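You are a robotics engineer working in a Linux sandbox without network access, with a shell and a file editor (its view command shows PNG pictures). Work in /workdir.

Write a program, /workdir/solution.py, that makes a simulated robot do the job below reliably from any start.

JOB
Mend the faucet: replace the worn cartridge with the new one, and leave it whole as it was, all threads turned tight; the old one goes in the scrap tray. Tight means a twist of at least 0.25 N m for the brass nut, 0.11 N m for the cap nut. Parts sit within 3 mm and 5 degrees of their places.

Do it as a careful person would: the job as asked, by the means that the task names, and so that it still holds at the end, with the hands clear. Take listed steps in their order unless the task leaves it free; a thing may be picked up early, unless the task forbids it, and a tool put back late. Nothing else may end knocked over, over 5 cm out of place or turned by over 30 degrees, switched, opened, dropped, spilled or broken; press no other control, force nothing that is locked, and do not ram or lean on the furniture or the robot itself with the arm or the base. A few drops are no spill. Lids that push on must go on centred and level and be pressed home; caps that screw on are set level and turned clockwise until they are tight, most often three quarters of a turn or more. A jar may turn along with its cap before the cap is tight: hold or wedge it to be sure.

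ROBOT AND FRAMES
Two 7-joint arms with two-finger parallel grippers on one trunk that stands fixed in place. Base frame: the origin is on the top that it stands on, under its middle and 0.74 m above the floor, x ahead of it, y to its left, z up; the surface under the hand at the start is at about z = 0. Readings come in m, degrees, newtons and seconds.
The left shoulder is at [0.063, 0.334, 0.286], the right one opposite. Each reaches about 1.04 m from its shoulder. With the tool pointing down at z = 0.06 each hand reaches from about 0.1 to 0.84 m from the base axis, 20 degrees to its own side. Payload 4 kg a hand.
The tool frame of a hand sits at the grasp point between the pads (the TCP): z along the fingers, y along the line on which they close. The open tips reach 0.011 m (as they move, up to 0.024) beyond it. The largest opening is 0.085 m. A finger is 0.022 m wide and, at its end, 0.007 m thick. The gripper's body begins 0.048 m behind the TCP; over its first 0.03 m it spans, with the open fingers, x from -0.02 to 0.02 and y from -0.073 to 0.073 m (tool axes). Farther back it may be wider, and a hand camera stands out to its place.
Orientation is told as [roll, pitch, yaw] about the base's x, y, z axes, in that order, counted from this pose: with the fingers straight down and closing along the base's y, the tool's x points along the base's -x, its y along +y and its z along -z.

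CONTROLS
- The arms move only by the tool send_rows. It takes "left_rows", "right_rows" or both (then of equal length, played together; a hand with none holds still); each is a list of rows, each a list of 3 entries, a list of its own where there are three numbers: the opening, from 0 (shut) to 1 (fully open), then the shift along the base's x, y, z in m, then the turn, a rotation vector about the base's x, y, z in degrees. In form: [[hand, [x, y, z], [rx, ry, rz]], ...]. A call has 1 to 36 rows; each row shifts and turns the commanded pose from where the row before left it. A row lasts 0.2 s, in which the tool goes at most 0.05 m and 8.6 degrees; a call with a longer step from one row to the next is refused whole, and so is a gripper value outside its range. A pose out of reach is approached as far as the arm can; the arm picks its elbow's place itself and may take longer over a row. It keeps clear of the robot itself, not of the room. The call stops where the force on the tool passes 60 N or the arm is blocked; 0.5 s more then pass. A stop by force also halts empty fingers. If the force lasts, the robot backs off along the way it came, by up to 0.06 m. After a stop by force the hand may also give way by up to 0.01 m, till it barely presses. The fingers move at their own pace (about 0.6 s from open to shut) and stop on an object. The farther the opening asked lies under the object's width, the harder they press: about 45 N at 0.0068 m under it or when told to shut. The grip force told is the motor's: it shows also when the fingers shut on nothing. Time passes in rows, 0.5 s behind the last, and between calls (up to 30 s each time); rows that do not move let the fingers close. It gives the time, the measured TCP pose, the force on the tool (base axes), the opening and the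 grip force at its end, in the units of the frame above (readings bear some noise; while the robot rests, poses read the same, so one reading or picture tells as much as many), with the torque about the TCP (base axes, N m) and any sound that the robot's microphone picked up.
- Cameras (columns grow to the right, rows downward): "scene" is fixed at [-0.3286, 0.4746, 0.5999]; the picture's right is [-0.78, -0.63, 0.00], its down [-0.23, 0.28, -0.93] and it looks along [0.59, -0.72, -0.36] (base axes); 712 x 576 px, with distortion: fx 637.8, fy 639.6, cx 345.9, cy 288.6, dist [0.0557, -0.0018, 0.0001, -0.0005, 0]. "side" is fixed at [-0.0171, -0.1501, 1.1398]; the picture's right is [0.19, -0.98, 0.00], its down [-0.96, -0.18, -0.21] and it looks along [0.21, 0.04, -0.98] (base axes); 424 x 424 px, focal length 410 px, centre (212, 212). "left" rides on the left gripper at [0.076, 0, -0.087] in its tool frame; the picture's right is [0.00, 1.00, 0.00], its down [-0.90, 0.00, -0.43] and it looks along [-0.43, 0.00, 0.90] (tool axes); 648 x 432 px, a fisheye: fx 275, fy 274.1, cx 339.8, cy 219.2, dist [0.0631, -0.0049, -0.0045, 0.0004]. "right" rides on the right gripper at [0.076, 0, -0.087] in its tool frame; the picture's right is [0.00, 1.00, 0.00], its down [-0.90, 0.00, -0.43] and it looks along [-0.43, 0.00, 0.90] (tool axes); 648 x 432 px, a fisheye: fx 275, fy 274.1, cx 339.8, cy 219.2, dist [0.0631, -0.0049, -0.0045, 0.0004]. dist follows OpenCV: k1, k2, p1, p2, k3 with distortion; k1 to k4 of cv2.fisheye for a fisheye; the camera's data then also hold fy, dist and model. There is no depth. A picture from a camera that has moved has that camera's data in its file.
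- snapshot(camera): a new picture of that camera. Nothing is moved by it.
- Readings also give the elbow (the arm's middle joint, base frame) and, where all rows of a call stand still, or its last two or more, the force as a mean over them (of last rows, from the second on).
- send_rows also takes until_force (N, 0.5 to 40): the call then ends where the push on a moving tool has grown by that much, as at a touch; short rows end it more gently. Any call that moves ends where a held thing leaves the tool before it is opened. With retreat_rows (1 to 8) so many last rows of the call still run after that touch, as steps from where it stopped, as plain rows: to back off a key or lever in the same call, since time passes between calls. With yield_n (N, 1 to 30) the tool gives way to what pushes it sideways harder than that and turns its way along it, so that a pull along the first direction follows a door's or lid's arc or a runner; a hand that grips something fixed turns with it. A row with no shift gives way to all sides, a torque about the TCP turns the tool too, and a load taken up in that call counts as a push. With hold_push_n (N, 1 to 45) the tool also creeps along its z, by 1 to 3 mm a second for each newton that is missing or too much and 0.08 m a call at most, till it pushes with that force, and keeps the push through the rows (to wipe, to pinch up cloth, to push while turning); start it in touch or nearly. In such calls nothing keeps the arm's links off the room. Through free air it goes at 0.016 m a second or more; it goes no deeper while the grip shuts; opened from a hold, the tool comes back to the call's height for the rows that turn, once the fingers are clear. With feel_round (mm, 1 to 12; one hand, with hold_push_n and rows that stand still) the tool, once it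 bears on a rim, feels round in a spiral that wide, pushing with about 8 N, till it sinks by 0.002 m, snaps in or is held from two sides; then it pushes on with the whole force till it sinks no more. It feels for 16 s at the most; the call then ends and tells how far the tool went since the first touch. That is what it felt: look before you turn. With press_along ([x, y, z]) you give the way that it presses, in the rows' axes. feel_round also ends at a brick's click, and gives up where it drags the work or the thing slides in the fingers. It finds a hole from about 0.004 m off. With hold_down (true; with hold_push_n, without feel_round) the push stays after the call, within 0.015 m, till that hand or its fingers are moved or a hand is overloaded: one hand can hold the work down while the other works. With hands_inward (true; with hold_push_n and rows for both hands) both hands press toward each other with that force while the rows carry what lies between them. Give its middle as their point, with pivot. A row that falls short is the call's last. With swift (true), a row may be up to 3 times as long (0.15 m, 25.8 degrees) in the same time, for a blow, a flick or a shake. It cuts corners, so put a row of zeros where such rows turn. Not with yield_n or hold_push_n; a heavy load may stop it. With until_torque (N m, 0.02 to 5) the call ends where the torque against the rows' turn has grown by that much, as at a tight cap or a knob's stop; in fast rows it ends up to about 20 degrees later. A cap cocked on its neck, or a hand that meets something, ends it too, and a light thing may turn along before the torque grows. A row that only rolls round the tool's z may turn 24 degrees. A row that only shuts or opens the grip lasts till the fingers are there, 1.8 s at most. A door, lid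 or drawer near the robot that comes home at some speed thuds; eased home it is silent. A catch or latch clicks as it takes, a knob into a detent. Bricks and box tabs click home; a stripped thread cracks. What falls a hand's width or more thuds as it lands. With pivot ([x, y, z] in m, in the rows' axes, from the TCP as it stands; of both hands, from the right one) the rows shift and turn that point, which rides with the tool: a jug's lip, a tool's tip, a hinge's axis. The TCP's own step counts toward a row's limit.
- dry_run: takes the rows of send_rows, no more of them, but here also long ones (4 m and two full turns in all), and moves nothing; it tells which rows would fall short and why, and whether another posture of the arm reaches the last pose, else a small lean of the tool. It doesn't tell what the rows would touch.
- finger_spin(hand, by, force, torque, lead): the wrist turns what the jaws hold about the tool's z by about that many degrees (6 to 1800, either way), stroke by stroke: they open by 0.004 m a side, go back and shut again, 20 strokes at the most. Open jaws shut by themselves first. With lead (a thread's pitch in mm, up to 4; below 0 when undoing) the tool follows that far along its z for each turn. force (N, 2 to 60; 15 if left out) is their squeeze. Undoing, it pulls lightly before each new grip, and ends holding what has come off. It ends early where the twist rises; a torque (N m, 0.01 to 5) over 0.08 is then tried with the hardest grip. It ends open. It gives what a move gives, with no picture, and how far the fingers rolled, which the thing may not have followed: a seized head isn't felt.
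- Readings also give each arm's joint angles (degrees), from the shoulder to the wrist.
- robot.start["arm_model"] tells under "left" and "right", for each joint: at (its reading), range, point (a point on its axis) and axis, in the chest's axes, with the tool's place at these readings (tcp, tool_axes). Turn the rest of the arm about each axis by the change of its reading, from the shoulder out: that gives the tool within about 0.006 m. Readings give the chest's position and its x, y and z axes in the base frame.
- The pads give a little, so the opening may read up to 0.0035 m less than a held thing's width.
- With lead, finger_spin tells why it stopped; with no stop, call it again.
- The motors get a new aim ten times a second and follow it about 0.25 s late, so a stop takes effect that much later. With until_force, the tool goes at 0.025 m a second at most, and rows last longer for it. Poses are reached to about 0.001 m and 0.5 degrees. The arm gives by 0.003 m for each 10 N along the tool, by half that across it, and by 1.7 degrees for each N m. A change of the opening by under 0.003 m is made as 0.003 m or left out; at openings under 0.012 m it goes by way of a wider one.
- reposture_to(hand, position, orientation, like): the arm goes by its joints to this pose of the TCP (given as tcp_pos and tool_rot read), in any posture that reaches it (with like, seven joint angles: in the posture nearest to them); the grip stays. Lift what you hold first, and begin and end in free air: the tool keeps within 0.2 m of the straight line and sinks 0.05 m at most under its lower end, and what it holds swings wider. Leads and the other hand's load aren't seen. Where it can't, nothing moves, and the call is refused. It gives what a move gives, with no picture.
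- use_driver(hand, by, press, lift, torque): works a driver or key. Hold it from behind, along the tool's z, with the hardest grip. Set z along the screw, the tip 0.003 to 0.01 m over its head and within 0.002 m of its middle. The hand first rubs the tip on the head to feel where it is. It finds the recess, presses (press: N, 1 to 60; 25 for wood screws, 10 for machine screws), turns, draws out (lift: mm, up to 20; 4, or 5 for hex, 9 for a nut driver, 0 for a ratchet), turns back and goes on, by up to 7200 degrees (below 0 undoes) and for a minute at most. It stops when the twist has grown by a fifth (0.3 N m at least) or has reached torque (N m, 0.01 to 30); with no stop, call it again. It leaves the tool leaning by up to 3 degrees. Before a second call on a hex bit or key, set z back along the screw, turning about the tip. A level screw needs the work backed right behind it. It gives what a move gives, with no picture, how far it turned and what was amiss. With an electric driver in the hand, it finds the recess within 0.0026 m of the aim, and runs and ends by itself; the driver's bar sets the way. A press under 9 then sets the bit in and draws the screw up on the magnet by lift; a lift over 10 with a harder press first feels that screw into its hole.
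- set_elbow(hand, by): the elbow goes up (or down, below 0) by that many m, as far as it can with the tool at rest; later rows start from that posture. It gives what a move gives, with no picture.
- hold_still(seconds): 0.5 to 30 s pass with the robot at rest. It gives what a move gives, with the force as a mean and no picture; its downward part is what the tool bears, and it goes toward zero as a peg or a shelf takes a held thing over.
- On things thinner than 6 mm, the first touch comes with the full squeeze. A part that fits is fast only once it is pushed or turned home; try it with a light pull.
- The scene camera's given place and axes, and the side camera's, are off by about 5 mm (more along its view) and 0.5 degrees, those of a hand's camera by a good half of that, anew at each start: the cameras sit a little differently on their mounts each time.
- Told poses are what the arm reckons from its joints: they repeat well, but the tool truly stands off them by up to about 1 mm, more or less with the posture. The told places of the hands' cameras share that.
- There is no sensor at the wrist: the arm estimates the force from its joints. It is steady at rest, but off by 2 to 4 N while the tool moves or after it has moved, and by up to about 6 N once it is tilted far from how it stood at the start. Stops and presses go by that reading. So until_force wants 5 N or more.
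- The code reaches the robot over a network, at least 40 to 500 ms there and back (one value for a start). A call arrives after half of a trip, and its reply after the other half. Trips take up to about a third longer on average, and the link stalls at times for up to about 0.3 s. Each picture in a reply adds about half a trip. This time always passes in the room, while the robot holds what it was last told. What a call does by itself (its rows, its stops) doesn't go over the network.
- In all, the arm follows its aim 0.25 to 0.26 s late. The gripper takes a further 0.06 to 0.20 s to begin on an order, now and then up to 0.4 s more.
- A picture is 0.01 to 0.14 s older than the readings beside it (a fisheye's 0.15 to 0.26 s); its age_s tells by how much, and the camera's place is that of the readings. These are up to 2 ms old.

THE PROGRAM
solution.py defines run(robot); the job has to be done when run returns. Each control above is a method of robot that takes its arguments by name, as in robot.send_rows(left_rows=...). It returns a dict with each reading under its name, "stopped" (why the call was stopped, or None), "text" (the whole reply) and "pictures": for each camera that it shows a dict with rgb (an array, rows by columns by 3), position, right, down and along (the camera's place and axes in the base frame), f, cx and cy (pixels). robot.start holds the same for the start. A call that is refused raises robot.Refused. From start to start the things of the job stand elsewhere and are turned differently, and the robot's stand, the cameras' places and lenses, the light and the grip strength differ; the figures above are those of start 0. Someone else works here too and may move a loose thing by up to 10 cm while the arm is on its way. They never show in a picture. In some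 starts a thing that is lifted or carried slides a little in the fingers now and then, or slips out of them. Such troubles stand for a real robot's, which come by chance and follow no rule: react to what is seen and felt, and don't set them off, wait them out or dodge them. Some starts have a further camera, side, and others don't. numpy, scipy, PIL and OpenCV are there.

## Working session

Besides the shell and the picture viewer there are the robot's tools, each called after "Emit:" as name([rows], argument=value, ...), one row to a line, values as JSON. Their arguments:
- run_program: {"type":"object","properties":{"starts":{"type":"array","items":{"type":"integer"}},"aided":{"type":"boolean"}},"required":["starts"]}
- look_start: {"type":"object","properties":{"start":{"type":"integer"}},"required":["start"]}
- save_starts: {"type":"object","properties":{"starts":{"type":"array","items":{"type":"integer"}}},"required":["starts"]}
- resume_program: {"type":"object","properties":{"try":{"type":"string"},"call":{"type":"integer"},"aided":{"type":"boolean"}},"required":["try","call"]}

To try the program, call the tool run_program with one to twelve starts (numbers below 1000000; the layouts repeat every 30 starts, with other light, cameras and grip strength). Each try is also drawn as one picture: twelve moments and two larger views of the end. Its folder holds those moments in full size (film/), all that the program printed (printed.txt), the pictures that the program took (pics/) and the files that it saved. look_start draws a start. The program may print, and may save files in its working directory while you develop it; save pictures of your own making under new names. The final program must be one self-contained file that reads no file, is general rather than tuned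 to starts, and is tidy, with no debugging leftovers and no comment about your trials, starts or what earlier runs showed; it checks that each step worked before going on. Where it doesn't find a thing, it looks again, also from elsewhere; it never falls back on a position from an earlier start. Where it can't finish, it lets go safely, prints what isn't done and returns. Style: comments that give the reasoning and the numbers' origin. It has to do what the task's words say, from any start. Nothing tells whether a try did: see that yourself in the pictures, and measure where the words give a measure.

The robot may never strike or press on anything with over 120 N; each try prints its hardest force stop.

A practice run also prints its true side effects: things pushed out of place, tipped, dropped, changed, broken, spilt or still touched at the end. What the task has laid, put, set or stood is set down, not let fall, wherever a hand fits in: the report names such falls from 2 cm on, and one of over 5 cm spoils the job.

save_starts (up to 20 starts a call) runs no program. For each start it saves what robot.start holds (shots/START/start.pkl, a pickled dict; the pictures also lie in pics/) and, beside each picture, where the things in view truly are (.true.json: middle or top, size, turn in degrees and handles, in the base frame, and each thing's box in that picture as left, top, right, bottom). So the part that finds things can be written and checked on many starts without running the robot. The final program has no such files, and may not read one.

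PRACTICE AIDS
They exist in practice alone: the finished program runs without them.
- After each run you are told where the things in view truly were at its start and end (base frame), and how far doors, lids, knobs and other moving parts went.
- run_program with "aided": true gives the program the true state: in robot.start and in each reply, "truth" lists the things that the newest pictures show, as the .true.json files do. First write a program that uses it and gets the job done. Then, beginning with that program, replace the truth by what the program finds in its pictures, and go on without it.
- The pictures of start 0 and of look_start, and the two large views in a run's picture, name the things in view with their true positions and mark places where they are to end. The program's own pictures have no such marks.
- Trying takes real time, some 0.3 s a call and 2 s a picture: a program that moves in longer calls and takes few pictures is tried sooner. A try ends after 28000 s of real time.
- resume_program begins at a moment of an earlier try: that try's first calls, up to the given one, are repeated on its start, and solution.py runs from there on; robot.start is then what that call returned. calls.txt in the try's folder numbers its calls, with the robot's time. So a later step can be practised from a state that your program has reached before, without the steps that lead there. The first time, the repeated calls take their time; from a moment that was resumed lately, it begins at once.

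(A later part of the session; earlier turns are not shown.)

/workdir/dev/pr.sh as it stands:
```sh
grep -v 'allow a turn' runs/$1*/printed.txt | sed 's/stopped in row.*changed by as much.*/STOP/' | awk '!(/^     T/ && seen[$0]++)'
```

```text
{'name': 'trim dome', 'centre': [0.325, 0.1, 0.145], 'size': [0.055, 0.055, 0.032], 'yaw': -90.0, 'tilt': 0, 'foot_top_z': [0.129, 0.161]}
{'name': 'faucet lever', 'centre': [0.325, 0.138, 0.176], 'size': [0.115, 0.04, 0.026], 'yaw': -90.0, 'tilt': 0, 'foot_top_z': [0.163, 0.189]}
{'name': 'cap nut', 'centre': [0.325, 0.1, 0.197], 'size': [0.027, 0.027, 0.015], 'yaw': -90.0, 'tilt': 0, 'foot_top_z': [0.189, 0.204]}
{'name': 'scrap', 'top': [0.423, -0.137, 0.004], 'size': [0.124, 0.104], 'yaw': -80.0}
{'name': 'scrap tray', 'centre': [0.423, -0.137, 0.016], 'size': [0.13, 0.11, 0.032], 'yaw': -80.0, 'tilt': 0, 'foot_top_z': [0.0, 0.032]}
{'name': 'leaflet', 'centre': [0.644, 0.282, 0.133], 'size': [0.42, 0.193, 0.265], 'yaw': -74.0, 'tilt': 0, 'foot_top_z': [0.0, 0.265]}
wall 75.83010745048523

start 22: the program ran to its end; ended at 430 s after 270 calls; force stops 0; side effects: none; picture: runs/010_start22/film.png
truly, at the start (base frame, m): new cartridge middle [0.055, -0.111, 0.05], turned 178.0 degrees; trim dome middle [0.275, 0.05, 0.145], turned -90.0 degrees; faucet lever middle [0.275, 0.088, 0.176], turned -90.0 degrees; cap nut middle [0.275, 0.05, 0.197], turned -90.0 degrees; scrap top [0.423, -0.043, 0.004], turned 173.0 degrees; scrap tray middle [0.423, -0.043, 0.016], turned 173.0 degrees
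truly, at the end (base frame, m): new cartridge middle [0.275, 0.05, 0.148], turned 157.0 degrees; trim dome middle [0.275, 0.05, 0.145], turned -80.0 degrees; faucet lever middle [0.275, 0.087, 0.176], turned -90.0 degrees; cap nut middle [0.275, 0.05, 0.197], turned -106.0 degrees; worn cartridge middle [0.423, -0.043, 0.054], turned -111.0 degrees; scrap top [0.423, -0.043, 0.004], turned 173.0 degrees; scrap tray middle [0.423, -0.043, 0.016], turned 173.0 degrees; leaflet middle [0.626, 0.283, 0.133], turned -91.0 degrees
0.0504, 0.213] e [0.6, 0.2, -1.0] [0.0, 0.1, -158.2] F [-0.5, -0.8, 1.3] Tz 0.16 op 0.0268 g 40.8 j [95, 28, 51, 98, -24, 66, -15] 
    t 420.0 r [0.2761, 0.0503, 0.213] e [0.7, 0.2, -1.0] [0.0, 0.1, -168.4] F [0.6, 0.3, 2.3] Tz 0.23 op 0.0268 g 40.8 j [96, 29, 54, 98, -25, 66, -24] 
  tight 1050 0.23 0.0268 40.8 -76.0 []
    t 420.8 r [0.2761, 0.0501, 0.213] e [0.7, 0.1, -1.0] [0.0, 0.1, -178.0] F [1.3, 0.5, 1.9] Tz 0.17 op 0.0268 g 40.5 j [97, 30, 56, 98, -26, 67, -32] 
  tight 1060 0.17 0.0268 40.5 -85.0 []
    t 421.6 r [0.2761, 0.0499, 0.213] e [0.7, -0.0, -1.0] [0.0, 0.1, 171.9] F [2.5, -0.4, 1.1] Tz 0.44 op 0.0268 g 41.2 j [99, 31, 59, 98, -28, 68, -41] 
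  tight 1070 0.44 0.0268 41.2 -95.0 []
    t 422.4 r [0.2759, 0.0496, 0.2129] e [0.5, -0.3, -1.1] [0.0, 0.1, 161.9] F [2.5, -1.0, 1.9] Tz 0.28 op 0.0268 g 40.5 j [100, 32, 61, 98, -30, 68, -49] 
  tight 1080 0.28 0.0268 40.5 -105.0 []
    t 423.1 r [0.2743, 0.0502, 0.2131] e [-1.1, 0.4, -0.9] [0.0, 0.0, 152.1] F [-1.3, 0.8, 2.1] Tz 0.06 op 0.0264 g 40.7 j [101, 33, 64, 98, -31, 69, -58] 
  tight 1090 0.06 0.0264 40.7 -106.0 []
    t 423.9 r [0.2749, 0.0499, 0.213] e [-0.4, 0.2, -1.0] [-0.1, 0.0, 143.0] F [-1.3, 1.5, 3.1] Tz 0.33 op 0.0264 g 40.3 j [103, 34, 67, 98, -33, 70, -65] 
  tight 1100 0.33 0.0264 40.3 -106.0 []
    t 424.7 r [0.2751, 0.0497, 0.2129] e [-0.2, 0.0, -1.1] [0.0, 0.0, 132.5] F [-0.7, 2.1, 3.2] Tz 0.42 op 0.0268 g 40.8 j [104, 35, 69, 98, -35, 72, -74] 
  tight 1110 0.42 0.0268 40.8 -106.0 []
    t 425.5 r [0.2753, 0.0494, 0.213] e [0.1, -0.2, -1.0] [0.0, 0.0, 121.9] F [-0.6, 0.7, 2.8] Tz 0.31 op 0.0264 g 41.0 j [104, 37, 72, 98, -36, 73, -83] 
  tight 1120 0.31 0.0264 41.0 -106.0 []
    t 426.2 r [0.275, 0.0496, 0.213] e [-0.2, 0.0, -1.0] [0.0, 0.0, 112.7] F [-0.7, 0.2, 2.9] Tz 0.5 op 0.0264 g 40.7 j [105, 38, 74, 98, -38, 74, -90] 
  tight 1130 0.5 0.0264 40.7 -106.0 []
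    t 427.0 r [0.275, 0.0497, 0.2129] e [-0.1, 0.1, -1.1] [0.0, 0.0, 102.3] F [-1.3, 0.8, 3.0] Tz 0.25 op 0.0268 g 40.9 j [106, 40, 77, 98, -40, 76, -99] 
  tight 1140 0.25 0.0268 40.9 -106.0 []
    t 428.2 r [0.2751, 0.0497, 0.2121] e [0.0, 0.1, -1.9] [0.0, 0.0, 101.7] F [-1.2, 1.0, 0.1] Tz -0.19 op 0.0389 g 0.1 j [106, 40, 77, 98, -40, 75, -99] 
  open -0.19
    t 429.4 r [0.2749, 0.0495, 0.2431] e [-0.2, -0.1, -1.9] [0.0, 0.0, 101.8] F [-0.8, 0.8, 0.1] Tz -0.04 op 0.0389 g 0.1 j [107, 38, 79, 95, -38, 79, -101] 
  snap 60 done cap nut [0.275, 0.05, 0.197] -106.0 0 [0.189, 0.204]
END ok
wall 1475.2238011360168

start 26: the program ran to its end; ended at 413 s after 236 calls; force stops 0; side effects: none; picture: runs/010_start26/film.png
truly, at the start (base frame, m): new cartridge middle [0.215, -0.468, 0.05], turned -32.0 degrees; trim dome middle [0.275, -0.2, 0.145], turned -90.0 degrees; faucet lever middle [0.275, -0.162, 0.176], turned -90.0 degrees; cap nut middle [0.275, -0.2, 0.197], turned -90.0 degrees; scrap top [0.416, -0.339, 0.004], turned -120.0 degrees; leaflet middle [0.615, 0.121, 0.133], turned -96.0 degrees
truly, at the end (base frame, m): new cartridge middle [0.275, -0.2, 0.148], turned 38.0 degrees; trim dome middle [0.275, -0.2, 0.145], turned -92.0 degrees; faucet lever middle [0.28, -0.163, 0.176], turned -97.0 degrees; cap nut middle [0.479, -0.21, 0.008], turned -38.0 degrees; worn cartridge middle [0.416, -0.338, 0.054], turned -122.0 degrees; scrap top [0.416, -0.339, 0.004], turned -120.0 degrees; leaflet middle [0.615, 0.121, 0.133], turned -96.0 degrees
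n.py", line 431, in put_on
    a.move(at_height(a.aim,TRAVEL),step=0.03); s.snap('done',part=part)
    ~~~~~~^^^^^^^^^^^^^^^^^^^^^^^^^^^^^^^^^^^
  File "solution.py", line 215, in move
    raise Trouble(f"the {self.side} arm was stopped: {stopped}")
<run_path>.Trouble: the right arm was stopped: stopped in row 1 (right hand): the held thing left the tool; the commanded pose is now the measured one
  snap 55 fail None
    t 404.3 r [0.2738, -0.1993, 0.3302] e [0.1, 0.5, 0.2] [0.0, 0.0, 89.9] F [1.3, -0.6, -0.3] Tz -0.23 op 0.0176 g 0.2 j [-48, -18, -57, 108, -15, 82, -95] 
  snap 56 fail None
    t 407.7 r [0.3495, -0.3504, 0.3296] e [-0.5, -0.4, -0.4] [0.0, 0.2, 179.9] F [-0.3, -0.3, 0.0] Tz -0.07 op 0.0176 g 0.0 j [-41, -2, -35, 104, -1, 78, 6] 
  snap 57 fail None
    t 410.3 r [0.3497, -0.0997, 0.33] e [-0.3, 0.3, 0.0] [0.1, 0.2, 179.9] F [1.0, -1.6, 0.2] Tz -0.06 op 0.0176 g 0.1 j [-4, 14, -54, 92, 12, 80, -51] 
  snap 58 fail None
    t 413.1 r [0.3496, 0.1498, 0.33] e [-0.4, -0.2, 0.0] [0.0, 0.2, 179.9] F [0.4, -1.6, 0.5] Tz -0.23 op 0.0176 g 0.1 j [42, 41, -44, 51, 28, 96, -74] 
  snap 59 fail None
{'name': 'new cartridge', 'centre': [0.275, -0.2, 0.148], 'size': [0.035, 0.035, 0.1], 'yaw': 38.0, 'tilt': 0, 'foot_top_z': [0.098, 0.198]}
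{'name': 'trim dome', 'centre': [0.275, -0.2, 0.145], 'size': [0.055, 0.055, 0.032], 'yaw': -92.0, 'tilt': 0, 'foot_top_z': [0.129, 0.161]}
{'name': 'faucet lever', 'centre': [0.28, -0.163, 0.176], 'size': [0.115, 0.04, 0.026], 'yaw': -97.0, 'tilt': 0, 'foot_top_z': [0.163, 0.189]}
{'name': 'cap nut', 'centre': [0.479, -0.21, 0.008], 'size': [0.027, 0.027, 0.015], 'yaw': -38.0, 'tilt': 0, 'foot_top_z': [0.0, 0.015]}
{'name': 'scrap', 'top': [0.416, -0.339, 0.004], 'size': [0.124, 0.104], 'yaw': -120.0}
{'name': 'leaflet', 'centre': [0.615, 0.121, 0.133], 'size': [0.42, 0.193, 0.265], 'yaw': -96.0, 'tilt': 0, 'foot_top_z': [0.0, 0.265]}
{'name': 'scrap tray', 'centre': [0.416, -0.339, 0.016], 'size': [0.13, 0.11, 0.032], 'yaw': -120.0, 'tilt': 0, 'foot_top_z': [0.0, 0.032]}
{'name': 'supply hose carton', 'centre': [0.65, -0.47, 0.038], 'size': [0.3, 0.13, 0.075], 'yaw': -85.0, 'tilt': 0, 'foot_top_z': [0.0, 0.075]}
{'name': 'worn cartridge', 'centre': [0.416, -0.338, 0.054], 'size': [0.035, 0.035, 0.1], 'yaw': -122.0, 'tilt': 0, 'foot_top_z': [0.004, 0.104]}
{'name': 'brass nut', 'centre': [0.275, -0.2, 0.139], 'size': [0.048, 0.048, 0.018], 'yaw': 94.0, 'tilt': 0, 'foot_top_z': [0.13, 0.148]}
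wall 1351.7545955181122
```

```bash
cd /workdir; cat > dev/short.sh <<'E'
# compact view of a log: short.sh RUN 'sed range'
f=runs/$1/log.txt; [ -f $f ] || f=runs/$1/printed.txt
sed -n "$2p" $f | sed 's/stopped in row [0-9]* ([a-z]* hand): //; s/; the commanded.*//; s/the force on the tool changed by as much as was asked/TOUCH/; s/, /,/g; s/^ *t //' | cut -c1-${3:-190}
E
for s in 0 3 4 6 8 10 14 18 22 26; do echo == $s; grep -h "snap [0-9]* \(lifted\|low\|parked\|held\|over\|near\)\|MOVED\|NOGRIP\|heard" runs/010_start$s/printed.txt | sed 's/.*heard/heard/; s/  snap //; s/, /,/g; s/faucet //; s/ nut//; s/ cartridge//;s/trim //' | awk '{printf "%s | ", $0} END{print ""}' | cut -c1-100 >/dev/null; grep -h "MOVED\|NOGRIP\|heard\|touched" runs/010_start$s/printed.txt | grep -v "tight\|press" | sed 's/.*heard: //; s/ *touched //;s/True/T/' | paste -sd' '; done; bash dev/short.sh 010_start18 '/OFF old/,/ON brass/'
```

```text
== 0
T 0.0018 pop T -0.0003 pop T 0.0002 T 0.0016 T -0.0009 T 0.0002
== 3
T 0.0004 pop T 0.0005 pop T -0.0002 T 0.0013 T 0.0007 T 0.0405 T 0.0044 T 0.0015 snap
== 4
T 0.0006 pop T -0.0001 pop T -0.0002 T 0.0007 T 0.0 T 0.0002 T 0.0109
== 6
T 0.0012 pop T -0.0005 pop T -0.0003 T 0.0004 T -0.0006 T -0.0003 T 0.0044 T 0.0186 snap T 0.0017 snap T 0.0078
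== 8
T 0.0018 pop T 0.0006 pop T 0.0001
== 10
T 0.0011 pop T 0.0008 pop T 0.0003 T 0.0011 T -0.0006 T -0.0003 T 0.0041 T 0.0013 snap T 0.0015 snap T 0.0035
== 14
T 0.0009 pop T 0.0002 pop T 0.0012 T 0.0009 T 0.0006 T 0.0418 T 0.0209 T 0.0099 snap T 0.0024 snap T 0.0092
== 18
T 0.0013 pop T -0.0001 pop T -0.0002 T 0.0012 T 0.0241 T 0.0433   MOVED
== 22
T 0.0015 pop T 0.0004 pop T 0.0001 T 0.0003 T 0.0003 T 0.0406 T 0.0038 T 0.0012 snap   MOVED T 0.0021 snap T 0.0033
== 26
T 0.0014 pop T -0.0 pop T 0.0001 T 0.0016 T -0.0008 T 0.0001 T 0.0044 T 0.0011 snap   MOVED T 0.0096 snap
OFF old
205.3 r [0.2746,-0.0511,0.2445] e [-0.4,-1.1,-0.5] [-0.1,-0.2,-127.7] F [-1.3,0.9,-0.1] Tz -0.14 op 0.0452 g 0.0 j [6,19,-60,106,18,65,-20] 
  snap 28 on worn cartridge [0.275,-0.05,0.148] -90.0 0 [0.098,0.198]
207.3 r [0.2743,-0.0509,0.1696] e [-0.7,-0.9,-0.2] [-0.1,-0.2,-127.6] F [-0.9,-0.4,0.4] Tz -0.15 op 0.0392 g 0.1 j [12,26,-55,114,27,53,-28] 
208.6 r [0.2744,-0.0508,0.1697] e [-0.6,-0.8,-0.1] [-0.1,-0.2,-127.6] F [-0.8,-0.1,0.5] Tz -0.16 op 0.0248 g 51.2 j [12,26,-55,114,27,53,-28] 
210.7 r [0.2748,-0.0507,0.1889] e [-0.2,-0.7,-0.9] [-0.1,-0.2,-127.6] F [-1.1,-1.3,-3.2] Tz -0.31 op 0.0248 g 50.3 j [10,24,-56,112,24,56,-26] 
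212.2 r [0.2742,-0.0506,0.2449] e [-0.8,-0.6,-0.1] [-0.1,-0.2,-127.6] F [-1.0,-0.5,-1.5] Tz -0.19 op 0.0248 g 50.5 j [6,19,-60,106,18,65,-20] 
  snap 29 lifted worn cartridge [0.275,-0.05,0.223] -90.0 0 [0.173,0.273]
  best clear 0.054 tilt 0 roll -3 [  3.  19.   0. 143.  -0.  18.  -3.]
215.7 r [0.2939,-0.3227,0.1001] e [2.3,-3.4,12.3] [0.6,0.2,179.7] F [-0.2,-8.1,41.8] Tz -0.09 op 0.0244 g 51.0 j [-26,17,-33,140,22,27,-27] 
  snap 30 low worn cartridge [0.295,-0.323,0.082] -147.0 5 [0.03,0.134]
217.0 r [0.2936,-0.3235,0.0999] e [2.0,-4.2,28.1] [0.5,0.2,179.6] F [-0.5,0.0,1.7] Tz -0.18 op 0.0244 g 50.8 j [-26,17,-34,140,22,27,-27] TOUCH
  touched True 0.0241
218.1 r [0.2936,-0.3233,0.0997] e [2.0,-4.0,-0.2] [0.5,0.2,179.6] F [-0.8,2.0,0.3] Tz -0.08 op 0.0412 g 0.0 j [-26,17,-34,140,22,27,-27] 
219.6 r [0.2936,-0.322,0.1424] e [2.0,-2.7,-0.4] [0.5,0.2,179.6] F [0.9,-0.8,-2.5] Tz -0.23 op 0.0412 g 0.0 j [-34,9,-40,136,11,37,-15] 
  snap 31 parked worn cartridge [0.332,-0.374,0.018] -117.0 90 [-0.007,0.042]
221.2 r [0.2938,-0.3227,0.2451] e [2.2,-3.4,0.1] [0.5,0.3,179.6] F [-2.3,0.3,-0.8] Tz -0.16 op 0.0412 g 0.1 j [-41,-7,-38,123,-4,62,5] 
ON new cartridge
  best clear 0.031 tilt 0 roll -6 [ 36.  35.   0. 107.  -0.  38.  -6.]
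224.2 r [0.4168,-0.0801,0.245] e [2.8,-3.1,0.0] [0.5,0.1,-150.5] F [-0.9,0.9,-1.3] Tz -0.14 op 0.0472 g 0.0 j [3,28,-49,92,23,70,-27] 
  snap 32 high new cartridge [0.414,-0.077,0.05] 104.0 0 [0.0,0.1]
225.9 r [0.4161,-0.0804,0.1386] e [2.1,-3.4,-0.2] [0.5,0.1,-150.5] F [-1.3,0.1,0.2] Tz 0.06 op 0.0472 g 0.1 j [6,36,-44,102,31,55,-34] 
  snap 33 near new cartridge [0.414,-0.077,0.05] 104.0 0 [0.0,0.1]
227.8 r [0.4158,-0.0801,0.0718] e [1.8,-3.1,0.0] [0.5,0.1,-150.5] F [1.4,2.3,-0.9] Tz 0.08 op 0.0472 g 0.0 j [10,42,-39,106,38,45,-40] 
229.1 r [0.416,-0.0802,0.0722] e [2.0,-3.2,0.4] [0.6,0.2,-150.0] F [0.9,1.4,0.2] Tz 0.07 op 0.0248 g 50.5 j [9,42,-40,106,38,46,-39] 
230.3 r [0.4163,-0.0802,0.1016] e [2.3,-3.2,-0.2] [0.5,0.1,-150.0] F [1.9,0.2,-3.4] Tz -0.14 op 0.0248 g 50.5 j [8,40,-42,104,35,50,-37] 
  snap 34 held new cartridge [0.416,-0.08,0.079] 104.0 0 [0.029,0.13]
232.2 r [0.4159,-0.0801,0.2446] e [1.9,-3.1,-0.4] [0.5,0.1,-150.0] F [-1.2,0.9,-1.4] Tz -0.09 op 0.0248 g 50.6 j [2,29,-50,92,24,70,-27] 
  best clear 0.116 tilt 1 roll -3 [ 53.  16.   0. 116.   1.  48.  -4.]
233.9 r [0.2761,-0.0527,0.2446] e [1.6,-3.3,-0.4] [1.1,0.5,-130.2] F [1.7,0.7,-0.2] Tz -0.26 op 0.0248 g 51.4 j [5,19,-61,107,20,65,-24] 
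  snap 35 over new cartridge [0.276,-0.053,0.223] 124.0 1 [0.172,0.273]
235.4 r [0.2762,-0.0528,0.2209] e [1.7,-3.4,-0.3] [1.1,0.5,-130.2] F [-2.3,0.5,-0.3] Tz 0.08 op 0.0248 g 50.8 j [8,21,-59,110,22,61,-26] 
237.2 r [0.2769,-0.0527,0.2135] e [2.4,-3.3,47.3] [1.2,0.5,-130.2] F [-1.3,0.5,-0.6] Tz -0.21 op 0.0248 g 51.1 j [8,22,-58,110,23,60,-27] TOUCH
  touched True 0.0433
238.2 r [0.2768,-0.0526,0.2135] e [2.3,-3.2,0.0] [1.2,0.5,-130.2] F [-1.7,0.9,-0.9] Tz -0.22 op 0.0412 g 0.4 j [8,22,-58,110,23,60,-27] 
239.5 r [0.2768,-0.0528,0.2451] e [2.3,-3.4,0.1] [1.2,0.6,-130.2] F [-0.4,-0.4,-2.2] Tz -0.08 op 0.0412 g 0.1 j [6,19,-60,107,19,65,-23] 
  snap 36 done new cartridge [0.274,-0.04,0.183] 134.0 13 [0.129,0.238]
ON brass nut
```

```bash
cd /workdir; bash dev/short.sh 010_start8 '/OFF brass/,/END/' | tail -12; echo; bash dev/short.sh 010_start14 '/ON cap/,/tight 1050/'
```

```text
167.9 r [0.2742,-0.2497,0.1559] e [-0.8,0.3,0.2] [0.1,0.1,-16.2] F [0.2,-1.2,-0.6] Tz 0.22 op 0.0592 g 0.1 j [-35,10,-60,135,12,41,129] 
172.7 r [0.2747,-0.2502,0.1559] e [-0.3,-0.2,0.2] [0.1,0.1,56.9] F [0.5,-1.5,0.3] Tz 0.17 op 0.0592 g 0.0 j [95,26,100,138,-34,53,-94] 
173.8 r [0.2749,-0.2503,0.1561] e [-0.1,-0.3,0.4] [0.1,0.1,57.0] F [1.0,-0.9,1.3] Tz 0.13 op 0.0477 g 63.6 j [95,26,100,138,-33,53,-94] 
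178.6 r [0.275,-0.2499,0.1573] e [0.0,0.1,0.4] [0.2,0.0,-16.4] F [0.4,3.7,0.8] Tz 0.15 op 0.0477 g 63.5 j [-33,8,-58,135,11,41,131] 
179.7 r [0.2747,-0.2507,0.1573] e [-0.3,-0.7,0.4] [0.1,0.0,-16.7] F [0.0,0.5,0.3] Tz 0.11 op 0.0592 g 0.1 j [-33,8,-57,135,11,41,131] 
184.6 r [0.2752,-0.2501,0.1576] e [0.2,-0.1,0.7] [0.0,0.1,57.1] F [-0.4,-0.7,0.1] Tz 0.14 op 0.0592 g 0.1 j [95,27,102,138,-34,53,-94] 
185.9 r [0.2751,-0.2502,0.1577] e [0.1,-0.2,0.8] [0.1,0.2,57.2] F [-1.3,-0.6,-0.3] Tz 0.12 op 0.0468 g 63.7 j [95,27,102,138,-34,54,-94] 
190.7 r [0.275,-0.2501,0.1588] e [0.0,-0.1,0.7] [0.2,0.0,-16.4] F [0.6,-1.8,-1.5] Tz 0.07 op 0.0459 g 63.8 j [-34,8,-58,135,10,41,132] 
191.6 r [0.2743,-0.2502,0.1612] e [-0.7,-0.2,0.1] [0.1,0.0,-16.7] F [0.2,-2.2,-1.8] Tz 0.03 op 0.0459 g 63.6 j [-34,8,-58,134,10,42,132] 
193.8 r [0.2745,-0.2505,0.1818] e [-0.5,-0.5,0.7] [0.2,-0.1,-16.7] F [-0.1,-1.6,-1.2] Tz -0.03 op 0.0459 g 63.8 j [-39,2,-59,132,3,47,141] 
195.1 r [0.2745,-0.2506,0.2456] e [-0.5,-0.6,0.6] [0.3,-0.2,-16.7] F [-0.7,-1.8,0.5] Tz 0.07 op 0.0332 g 0.1 j [-40,-10,-50,124,-9,63,158] the held thing left the tool
END fail Slipped('the part slipped out of the fingers')

ON cap nut
  best clear 0.059 tilt 0 roll -129 [  69.   43.    0.  101.   -0.   35. -129.]
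453.7 r [0.2253,0.1126,0.2447] e [-1.7,1.6,-0.3] [-0.1,0.0,119.8] F [1.1,0.5,0.3] Tz 0.05 op 0.0489 g 0.1 j [43,31,-42,85,22,72,-148] 
  snap 54 high cap nut [0.227,0.111,0.008] 5.0 0 [0.0,0.015]
456.3 r [0.2261,0.1121,0.0528] e [-0.9,1.1,-0.8] [-0.1,0.0,119.8] F [0.2,0.5,0.2] Tz 0.15 op 0.0489 g 0.1 j [49,46,-33,99,34,45,-158] 
  snap 55 near cap nut [0.227,0.111,0.008] 5.0 0 [0.0,0.015]
458.4 r [0.2258,0.1121,0.0253] e [-1.2,1.1,-0.3] [-0.1,0.0,119.8] F [-0.9,0.1,0.1] Tz 0.17 op 0.0489 g 0.1 j [51,48,-30,100,34,41,-159] 
459.9 r [0.2258,0.1122,0.0255] e [-1.2,1.2,-0.1] [-0.1,0.0,119.8] F [-0.9,0.1,0.4] Tz 0.15 op 0.0267 g 41.9 j [51,48,-30,100,34,41,-159] 
461.4 r [0.2261,0.1121,0.0555] e [-0.9,1.1,-0.1] [-0.1,0.0,119.8] F [0.4,-0.5,-1.6] Tz -0.03 op 0.0267 g 41.8 j [50,45,-31,99,32,45,-157] 
  snap 56 held cap nut [0.227,0.11,0.038] 6.0 0 [0.03,0.045]
464.2 r [0.2257,0.1119,0.2452] e [-1.3,0.9,0.2] [-0.1,0.0,119.8] F [0.0,-0.6,-0.2] Tz 0.04 op 0.0267 g 41.4 j [44,31,-41,85,21,72,-147] 
471.3 r [0.2258,-0.1988,0.2446] e [-0.8,1.1,-0.4] [-0.2,0.0,1.0] F [0.1,-0.8,-0.2] Tz 0.03 op 0.0264 g 41.7 j [-16,62,-131,126,42,101,55] 
  snap 57 over cap nut [0.223,-0.199,0.227] -108.0 0 [0.219,0.234]
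473.3 r [0.2259,-0.1986,0.2294] e [-0.7,1.3,-0.1] [-0.1,0.0,1.0] F [-0.5,-0.6,-0.3] Tz 0.18 op 0.0264 g 41.8 j [-15,63,-130,128,44,100,54] 
475.1 r [0.2256,-0.1981,0.2237] e [-1.0,1.8,13.2] [-0.1,0.0,1.0] F [-1.1,-0.1,-0.1] Tz 0.13 op 0.0264 g 41.6 j [-15,63,-129,129,45,99,54] TOUCH
  touched True 0.0092
476.2 r [0.2257,-0.1986,0.2237] e [-0.9,1.3,1.0] [-0.1,0.0,1.0] F [-0.8,-0.3,2.2] Tz 0.13 op 0.0264 g 41.6 j [-15,63,-129,129,45,99,54] 
481.0 r [0.2249,-0.1976,0.2218] e [-0.5,0.8,-0.1] [-0.3,0.0,75.3] F [3.9,-0.3,0.4] Tz 0.04 op 0.0264 g 42.3 j [-101,8,-140,129,6,57,-147] 
482.5 r [0.2246,-0.1976,0.2217] e [-0.8,0.8,-0.2] [0.0,0.1,75.1] F [-0.2,0.4,0.1] Tz 0.09 op 0.0393 g 0.0 j [-101,8,-140,129,6,57,-147] 
487.1 r [0.2261,-0.1989,0.2217] e [-0.5,1.0,-0.2] [0.1,0.2,1.5] F [-0.1,1.3,-1.6] Tz 0.06 op 0.0393 g 0.0 j [-20,59,-126,129,44,94,61] 
488.4 r [0.2262,-0.1997,0.2217] e [-0.4,0.2,-0.2] [-0.2,0.1,1.3] F [0.3,-2.5,-0.3] Tz 0.15 op 0.0267 g 41.7 j [-20,59,-125,129,44,94,61] 
493.1 r [0.2255,-0.1998,0.2211] e [0.1,-1.4,-0.0] [-0.3,0.4,74.7] F [1.8,-8.8,6.1] Tz 0.17 op 0.0267 g 41.7 j [-99,8,-138,129,7,57,-148] 
495.0 r [0.2256,-0.1998,0.221] e [0.2,-1.4,-0.1] [-0.3,0.4,74.5] F [0.1,-0.1,-0.8] Tz 0.13 op 0.0393 g 0.0 j [-99,8,-138,129,7,57,-148] 
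499.8 r [0.2257,-0.199,0.2204] e [-0.9,0.9,-0.7] [-0.1,0.1,1.5] F [0.3,-0.7,-1.1] Tz 0.09 op 0.0393 g 0.0 j [-17,61,-127,129,45,96,57] 
501.0 r [0.2258,-0.1996,0.2204] e [-0.8,0.3,-0.7] [-0.4,0.1,1.2] F [0.1,-2.8,-0.2] Tz 0.13 op 0.0267 g 42.1 j [-17,61,-127,129,45,96,57] 
505.6 r [0.2253,-0.2003,0.2198] e [-0.1,-1.9,-0.5] [-0.3,0.3,74.7] F [1.8,-8.1,6.3] Tz 0.12 op 0.0267 g 41.9 j [-102,8,-140,130,6,56,-147] 
507.8 r [0.2255,-0.2003,0.2197] e [0.1,-1.9,-0.6] [-0.3,0.3,74.1] F [0.8,-0.9,0.4] Tz 0.04 op 0.0396 g 0.0 j [-102,8,-140,130,6,56,-148] 
512.5 r [0.2257,-0.1987,0.2185] e [-0.9,1.2,-1.8] [-0.1,0.2,1.4] F [-0.8,-0.5,0.7] Tz 0.08 op 0.0396 g 0.1 j [-16,63,-128,129,45,98,55] 
514.0 r [0.2257,-0.1996,0.2189] e [-0.9,0.3,-1.4] [-0.4,0.2,1.2] F [-1.1,-2.4,1.5] Tz 0.1 op 0.0264 g 41.5 j [-16,63,-128,129,45,98,55] 
517.0 r [0.2251,-0.2004,0.2185] e [1.7,-0.4,-1.3] [0.1,0.3,178.4] F [4.1,-6.1,4.1] Tz 0.14 op 0.0264 g 42.1 j [-70,14,-117,130,15,57,-57] 
518.1 r [0.2251,-0.2003,0.2185] e [1.7,-0.6,-1.3] [0.0,0.3,168.5] F [4.0,-6.2,1.6] Tz 0.05 op 0.0264 g 41.7 j [-72,13,-118,130,14,57,-65] 
  tight 1050 0.05 0.0264 41.7 -84.0 []
```

```bash
cd /workdir; for s in 3 4 6 10 14 22 26; do echo "== $s"; grep -h "  tight\|  open" runs/010_start$s/printed.txt | awk '{ if($1=="open") printf "| open %s\n",$2; else printf "%s(%d) ",$3,$6}'; done; grep -h "snap.*lever" runs/010_start{22,26}/printed.txt | cut -c1-100; bash dev/short.sh 010_start22 '/ON new/,/ON brass/' 150 | tail -8
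```

```text
== 3
-0.12(144) 0.05(134) -0.08(124) 0.48(115) 0.38(114) 0.14(114) 0.86(106) 0.7(101) 0.35(101) -0.06(100) | open -0.15
== 4
0.08(132) -0.02(123) 0.15(113) 0.11(102) 0.01(93) 0.03(82) 0.05(73) 0.04(62) 0.19(52) -0.13(43) | open -0.19
== 6
0.02(-177) 0.04(173) 0.02(163) 0.51(154) 0.36(154) 0.72(152) 1.14(143) 0.77(139) 0.37(139) -0.13(139) | open -0.04
0.03(-69) 0.12(-79) 0.0(-89) 0.02(-99) 0.16(-109) -0.02(-119) -0.1(-129) 0.05(-139) 0.04(-149) 0.07(-159) | open 0.07
== 10
-0.23(-158) -0.11(-168) 0.06(-178) 0.24(175) 0.28(175) 0.78(166) 0.94(159) 0.48(159) 0.24(159) 1.04(159) | open -0.17
-0.07(-95) 0.03(-105) 0.11(-115) 0.23(-124) 0.14(-126) 0.41(-127) 0.11(-126) 0.19(-126) 0.48(-127) 0.08(-126) | open -0.2
== 14
0.07(152) 0.2(142) 0.11(133) 0.07(123) 0.18(113) 0.12(103) 0.19(93) 0.12(83) 0.21(74) 0.15(64) | open 0.16
0.05(-84) 0.2(-94) 0.11(-104) 0.12(-115) 0.14(-125) 0.12(-135) 0.12(-145) 0.14(-155) 0.14(-165) 0.13(-175) | open 0.08
== 22
0.08(-111) -0.01(-121) 0.02(-131) 0.19(-140) 0.44(-144) 0.38(-144) 1.12(-151) 0.99(-157) 0.62(-157) 0.22(-157) | open 0.12
0.23(-76) 0.17(-85) 0.44(-95) 0.28(-105) 0.06(-106) 0.33(-106) 0.42(-106) 0.31(-106) 0.5(-106) 0.25(-106) | open -0.19
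== 26
-0.12(134) -0.16(124) 0.21(114) 0.33(110) 0.39(107) 0.73(99) 0.68(94) 0.48(94) -0.15(94) 0.63(94) | open -0.27
  snap 16 on faucet lever [0.275, 0.088, 0.176] -90.0 0 [0.163, 0.189]
  snap 17 lifted faucet lever [0.276, 0.088, 0.233] -90.0 0 [0.22, 0.246]
  snap 18 low faucet lever [0.112, 0.183, 0.025] -60.0 0 [0.012, 0.038]
  snap 19 parked faucet lever [0.112, 0.183, 0.013] -60.0 0 [0.0, 0.026]
  snap 48 high faucet lever [0.112, 0.183, 0.013] -60.0 0 [0.0, 0.026]
  snap 49 near faucet lever [0.068, 0.16, 0.01] -59.0 11 [-0.014, 0.033]
  snap 50 high faucet lever [0.068, 0.16, 0.01] -59.0 11 [-0.014, 0.033]
  snap 51 near faucet lever [0.068, 0.16, 0.01] -59.0 11 [-0.014, 0.033]
  snap 52 held faucet lever [0.068, 0.16, 0.04] -59.0 11 [0.017, 0.063]
  snap 53 over faucet lever [0.275, 0.087, 0.233] -90.0 1 [0.219, 0.246]
  snap 54 unpressed faucet lever [0.274, 0.088, 0.176] -89.0 3 [0.161, 0.192]
  snap 55 done faucet lever [0.275, 0.087, 0.176] -90.0 0 [0.163, 0.189]
  snap 16 on faucet lever [0.275, -0.162, 0.176] -90.0 0 [0.163, 0.189]
  snap 17 lifted faucet lever [0.274, -0.163, 0.232] -90.0 0 [0.219, 0.245]
  snap 18 low faucet lever [0.356, 0.106, 0.025] -70.0 0 [0.012, 0.038]
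  snap 19 parked faucet lever [0.355, 0.105, 0.013] -70.0 0 [0.0, 0.026]
  snap 48 high faucet lever [0.355, 0.105, 0.013] -70.0 0 [0.0, 0.026]
  snap 49 near faucet lever [0.329, 0.017, 0.01] -71.0 11 [-0.014, 0.033]
  snap 50 high faucet lever [0.329, 0.017, 0.01] -71.0 11 [-0.014, 0.033]
  snap 51 near faucet lever [0.329, 0.017, 0.01] -71.0 11 [-0.014, 0.033]
  snap 52 held faucet lever [0.329, 0.017, 0.039] -73.0 10 [0.016, 0.062]
  snap 53 over faucet lever [0.274, -0.163, 0.232] -92.0 1 [0.218, 0.247]
  snap 54 unpressed faucet lever [0.279, -0.162, 0.176] -97.0 3 [0.16, 0.192]
  snap 35 over new cartridge [0.276,0.052,0.221] 148.0 0 [0.171,0.271]
225.5 r [0.2836,0.0433,0.2232] e [-0.2,0.5,0.4] [0.1,-31.6,140.3] F [-0.8,0.1,0.9] Tz -0.03 op 0.0248 g 41.1 j [12,31,-38,98,-15,60,-78] 
227.3 r [0.2843,0.0433,0.2124] e [0.5,0.5,44.6] [0.1,-31.6,140.3] F [-1.0,-0.6,1.4] Tz -0.08 op 0.0248 g 41.2 j [12,32,-38,99,-15,58,-78] TOUCH
  touched True 0.0406
228.2 r [0.2843,0.0433,0.2124] e [0.5,0.5,0.0] [0.1,-31.6,140.3] F [-1.0,-0.3,2.0] Tz -0.09 op 0.0415 g 0.0 j [12,32,-38,99,-15,58,-78] 
229.4 r [0.2838,0.0434,0.2451] e [-0.0,0.6,0.1] [0.1,-31.6,140.3] F [-0.5,-0.8,1.0] Tz -0.18 op 0.0415 g 0.0 j [12,29,-38,96,-16,63,-79] 
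  snap 36 done new cartridge [0.275,0.05,0.148] 157.0 0 [0.098,0.198]
ON brass nut
```

```bash
cd /workdir; python3 - <<'E'
import pickle,numpy as np
from scipy.spatial.transform import Rotation as Rot
# part centre in the tool frame at each picture where it is held
for s in (0,3,4,6,8,10,14,18,22,26):
    S=pickle.load(open(f'runs/010_start{s}/shots.pkl','rb')); out=[]
    for d in S:
        if d['tag'] in('lifted','low','held','over'):
            t=[x for x in d['truth'] if x['name']==d['part']]
            if not t: out.append('?'); continue
            t=t[0]; c=np.linalg.inv(d['tool'])@[*t['centre'],1]
            out.append(('\n   '+d['part'][:8] if d['tag'] in('lifted','held') else '')+' %s(%.0f,%.0f,%.0f;%d)'%(d['tag'][0],*(c[:3]*1000),t['tilt']))
    print(s,''.join(out).replace('\n   ',' |'))
E
```

```text
0  |cap nut l(-1,0,20;1) l(-0,-0,20;1) |faucet l l(39,0,12;0) l(39,-0,12;0) |trim dom l(0,1,9;0) l(0,0,8;0) |brass nu l(-2,-0,16;1) l(-1,0,16;1) |worn car l(1,0,20;0) l(0,0,21;1) |new cart h(4,0,25;0) o(4,1,25;0)
3  |cap nut l(-0,0,19;0) l(-0,-0,19;0) |faucet l l(38,0,14;0) l(38,1,12;0) |trim dom l(1,0,7;0) l(1,-1,8;0) |brass nu l(-1,-0,15;0) l(-0,0,16;0) |worn car l(1,-0,22;0) l(1,-0,21;1) |new cart h(2,-0,25;1) o(3,0,24;1) |brass nu h(1,1,14;0) o(1,1,15;0) |trim dom h(-1,-0,8;0) o(-0,-1,7;0)
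4  |cap nut l(-1,-0,18;0) l(-2,-1,18;0) |faucet l l(39,1,12;0) l(39,1,12;0) |trim dom l(2,0,8;0) l(2,0,8;0) |brass nu l(-2,1,15;0) l(-3,-0,15;0) |worn car l(0,1,22;1) l(1,0,21;1) |new cart h(1,0,24;1) o(2,0,24;1) |brass nu h(1,1,15;0) o(-0,-0,14;0) |trim dom h(-1,-1,8;0)
6  |cap nut l(-1,0,20;0) l(-1,1,19;0) |faucet l l(39,-0,12;0) l(39,0,12;0) |trim dom l(1,0,8;0) l(1,-0,7;0) |brass nu l(-1,0,15;0) l(-1,1,15;0) |worn car l(1,-0,21;0) l(1,-0,21;1) |new cart h(3,-0,25;0) o(2,0,24;0) |brass nu h(-0,-1,15;0) o(-2,1,16;0) |trim dom h(-1,-0,8;0) o(-1,-0,9;0) |faucet l h(-40,-0,12;0) o(-39,0,12;0) |cap nut h(-1,-0,18;0) o(-0,1,17;0)
8  |cap nut l(-0,0,19;1) l(-0,-0,19;1) |faucet l l(38,-1,12;0) l(38,0,15;4) |trim dom l(0,0,8;0) l(1,-0,7;0)
10  |cap nut l(-1,-0,19;0) l(-0,-0,19;0) |faucet l l(39,-0,13;0) l(38,0,13;0) |trim dom l(2,0,8;0) l(2,-0,8;0) |brass nu l(-1,0,15;0) l(-1,0,15;0) |worn car l(2,-0,22;0) l(2,-0,21;0) |new cart h(3,-0,24;0) o(3,0,24;0) |brass nu h(-1,0,16;0) o(-2,-0,15;0) |trim dom h(-0,-0,8;0) o(-0,0,8;0) |faucet l h(-38,-1,13;0) o(-39,-1,12;0) |cap nut h(-1,-0,17;0) o(-1,-1,18;0)
14  |cap nut l(2,1,19;1) l(2,1,19;1) |faucet l l(37,-0,13;0) l(37,0,12;0) |trim dom l(1,-1,9;0) l(1,-1,9;0) |brass nu l(2,0,15;1) l(2,1,15;1) |worn car l(0,-0,23;0) l(1,-1,23;0) |new cart h(0,-1,22;0) o(1,-1,22;0) |brass nu h(-1,-1,14;0) o(0,0,17;0) |trim dom h(-2,0,9;0) o(-1,1,8;0) |faucet l h(-38,-0,12;1) o(-37,-2,15;3) |cap nut h(2,0,17;0) o(3,-0,18;0)
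18  |cap nut l(-0,0,19;0) l(-1,0,19;0) |faucet l l(40,0,12;0) l(39,1,13;0) |trim dom l(1,-1,7;0) l(2,1,7;0) |brass nu l(-1,1,16;0) l(-1,0,15;0) |worn car l(1,0,22;0) l(1,0,18;5) |new cart h(-0,-1,23;0) o(-0,-0,22;1)
22  |cap nut l(1,-0,19;0) l(1,1,19;1) |faucet l l(38,1,12;0) l(38,0,12;0) |trim dom l(-1,0,8;0) l(-0,-0,7;0) |brass nu l(0,1,15;0) l(-0,-0,15;0) |worn car l(-2,0,22;0) l(-2,-0,23;0) |new cart h(2,0,26;0) o(2,-0,27;0) |brass nu h(0,-0,15;0) o(1,1,14;0) |trim dom h(0,-0,7;0) o(0,-0,8;0) |faucet l h(-38,1,12;11) o(-37,0,12;1) |cap nut h(-1,0,18;0) o(-0,0,18;0)
26  |cap nut l(1,-0,20;0) l(1,-0,19;0) |faucet l l(38,-0,13;0) l(38,0,12;0) |trim dom l(1,-0,8;0) l(2,-0,8;0) |brass nu l(-0,-0,16;0) l(-0,0,15;0) |worn car l(1,0,21;0) l(1,-1,21;0) |new cart h(3,0,22;0) o(2,0,23;0) |brass nu h(1,0,15;0) o(1,-1,15;0) |trim dom h(2,0,8;0) o(1,1,8;0) |faucet l h(-37,-1,13;10) o(-37,-1,13;1)
```

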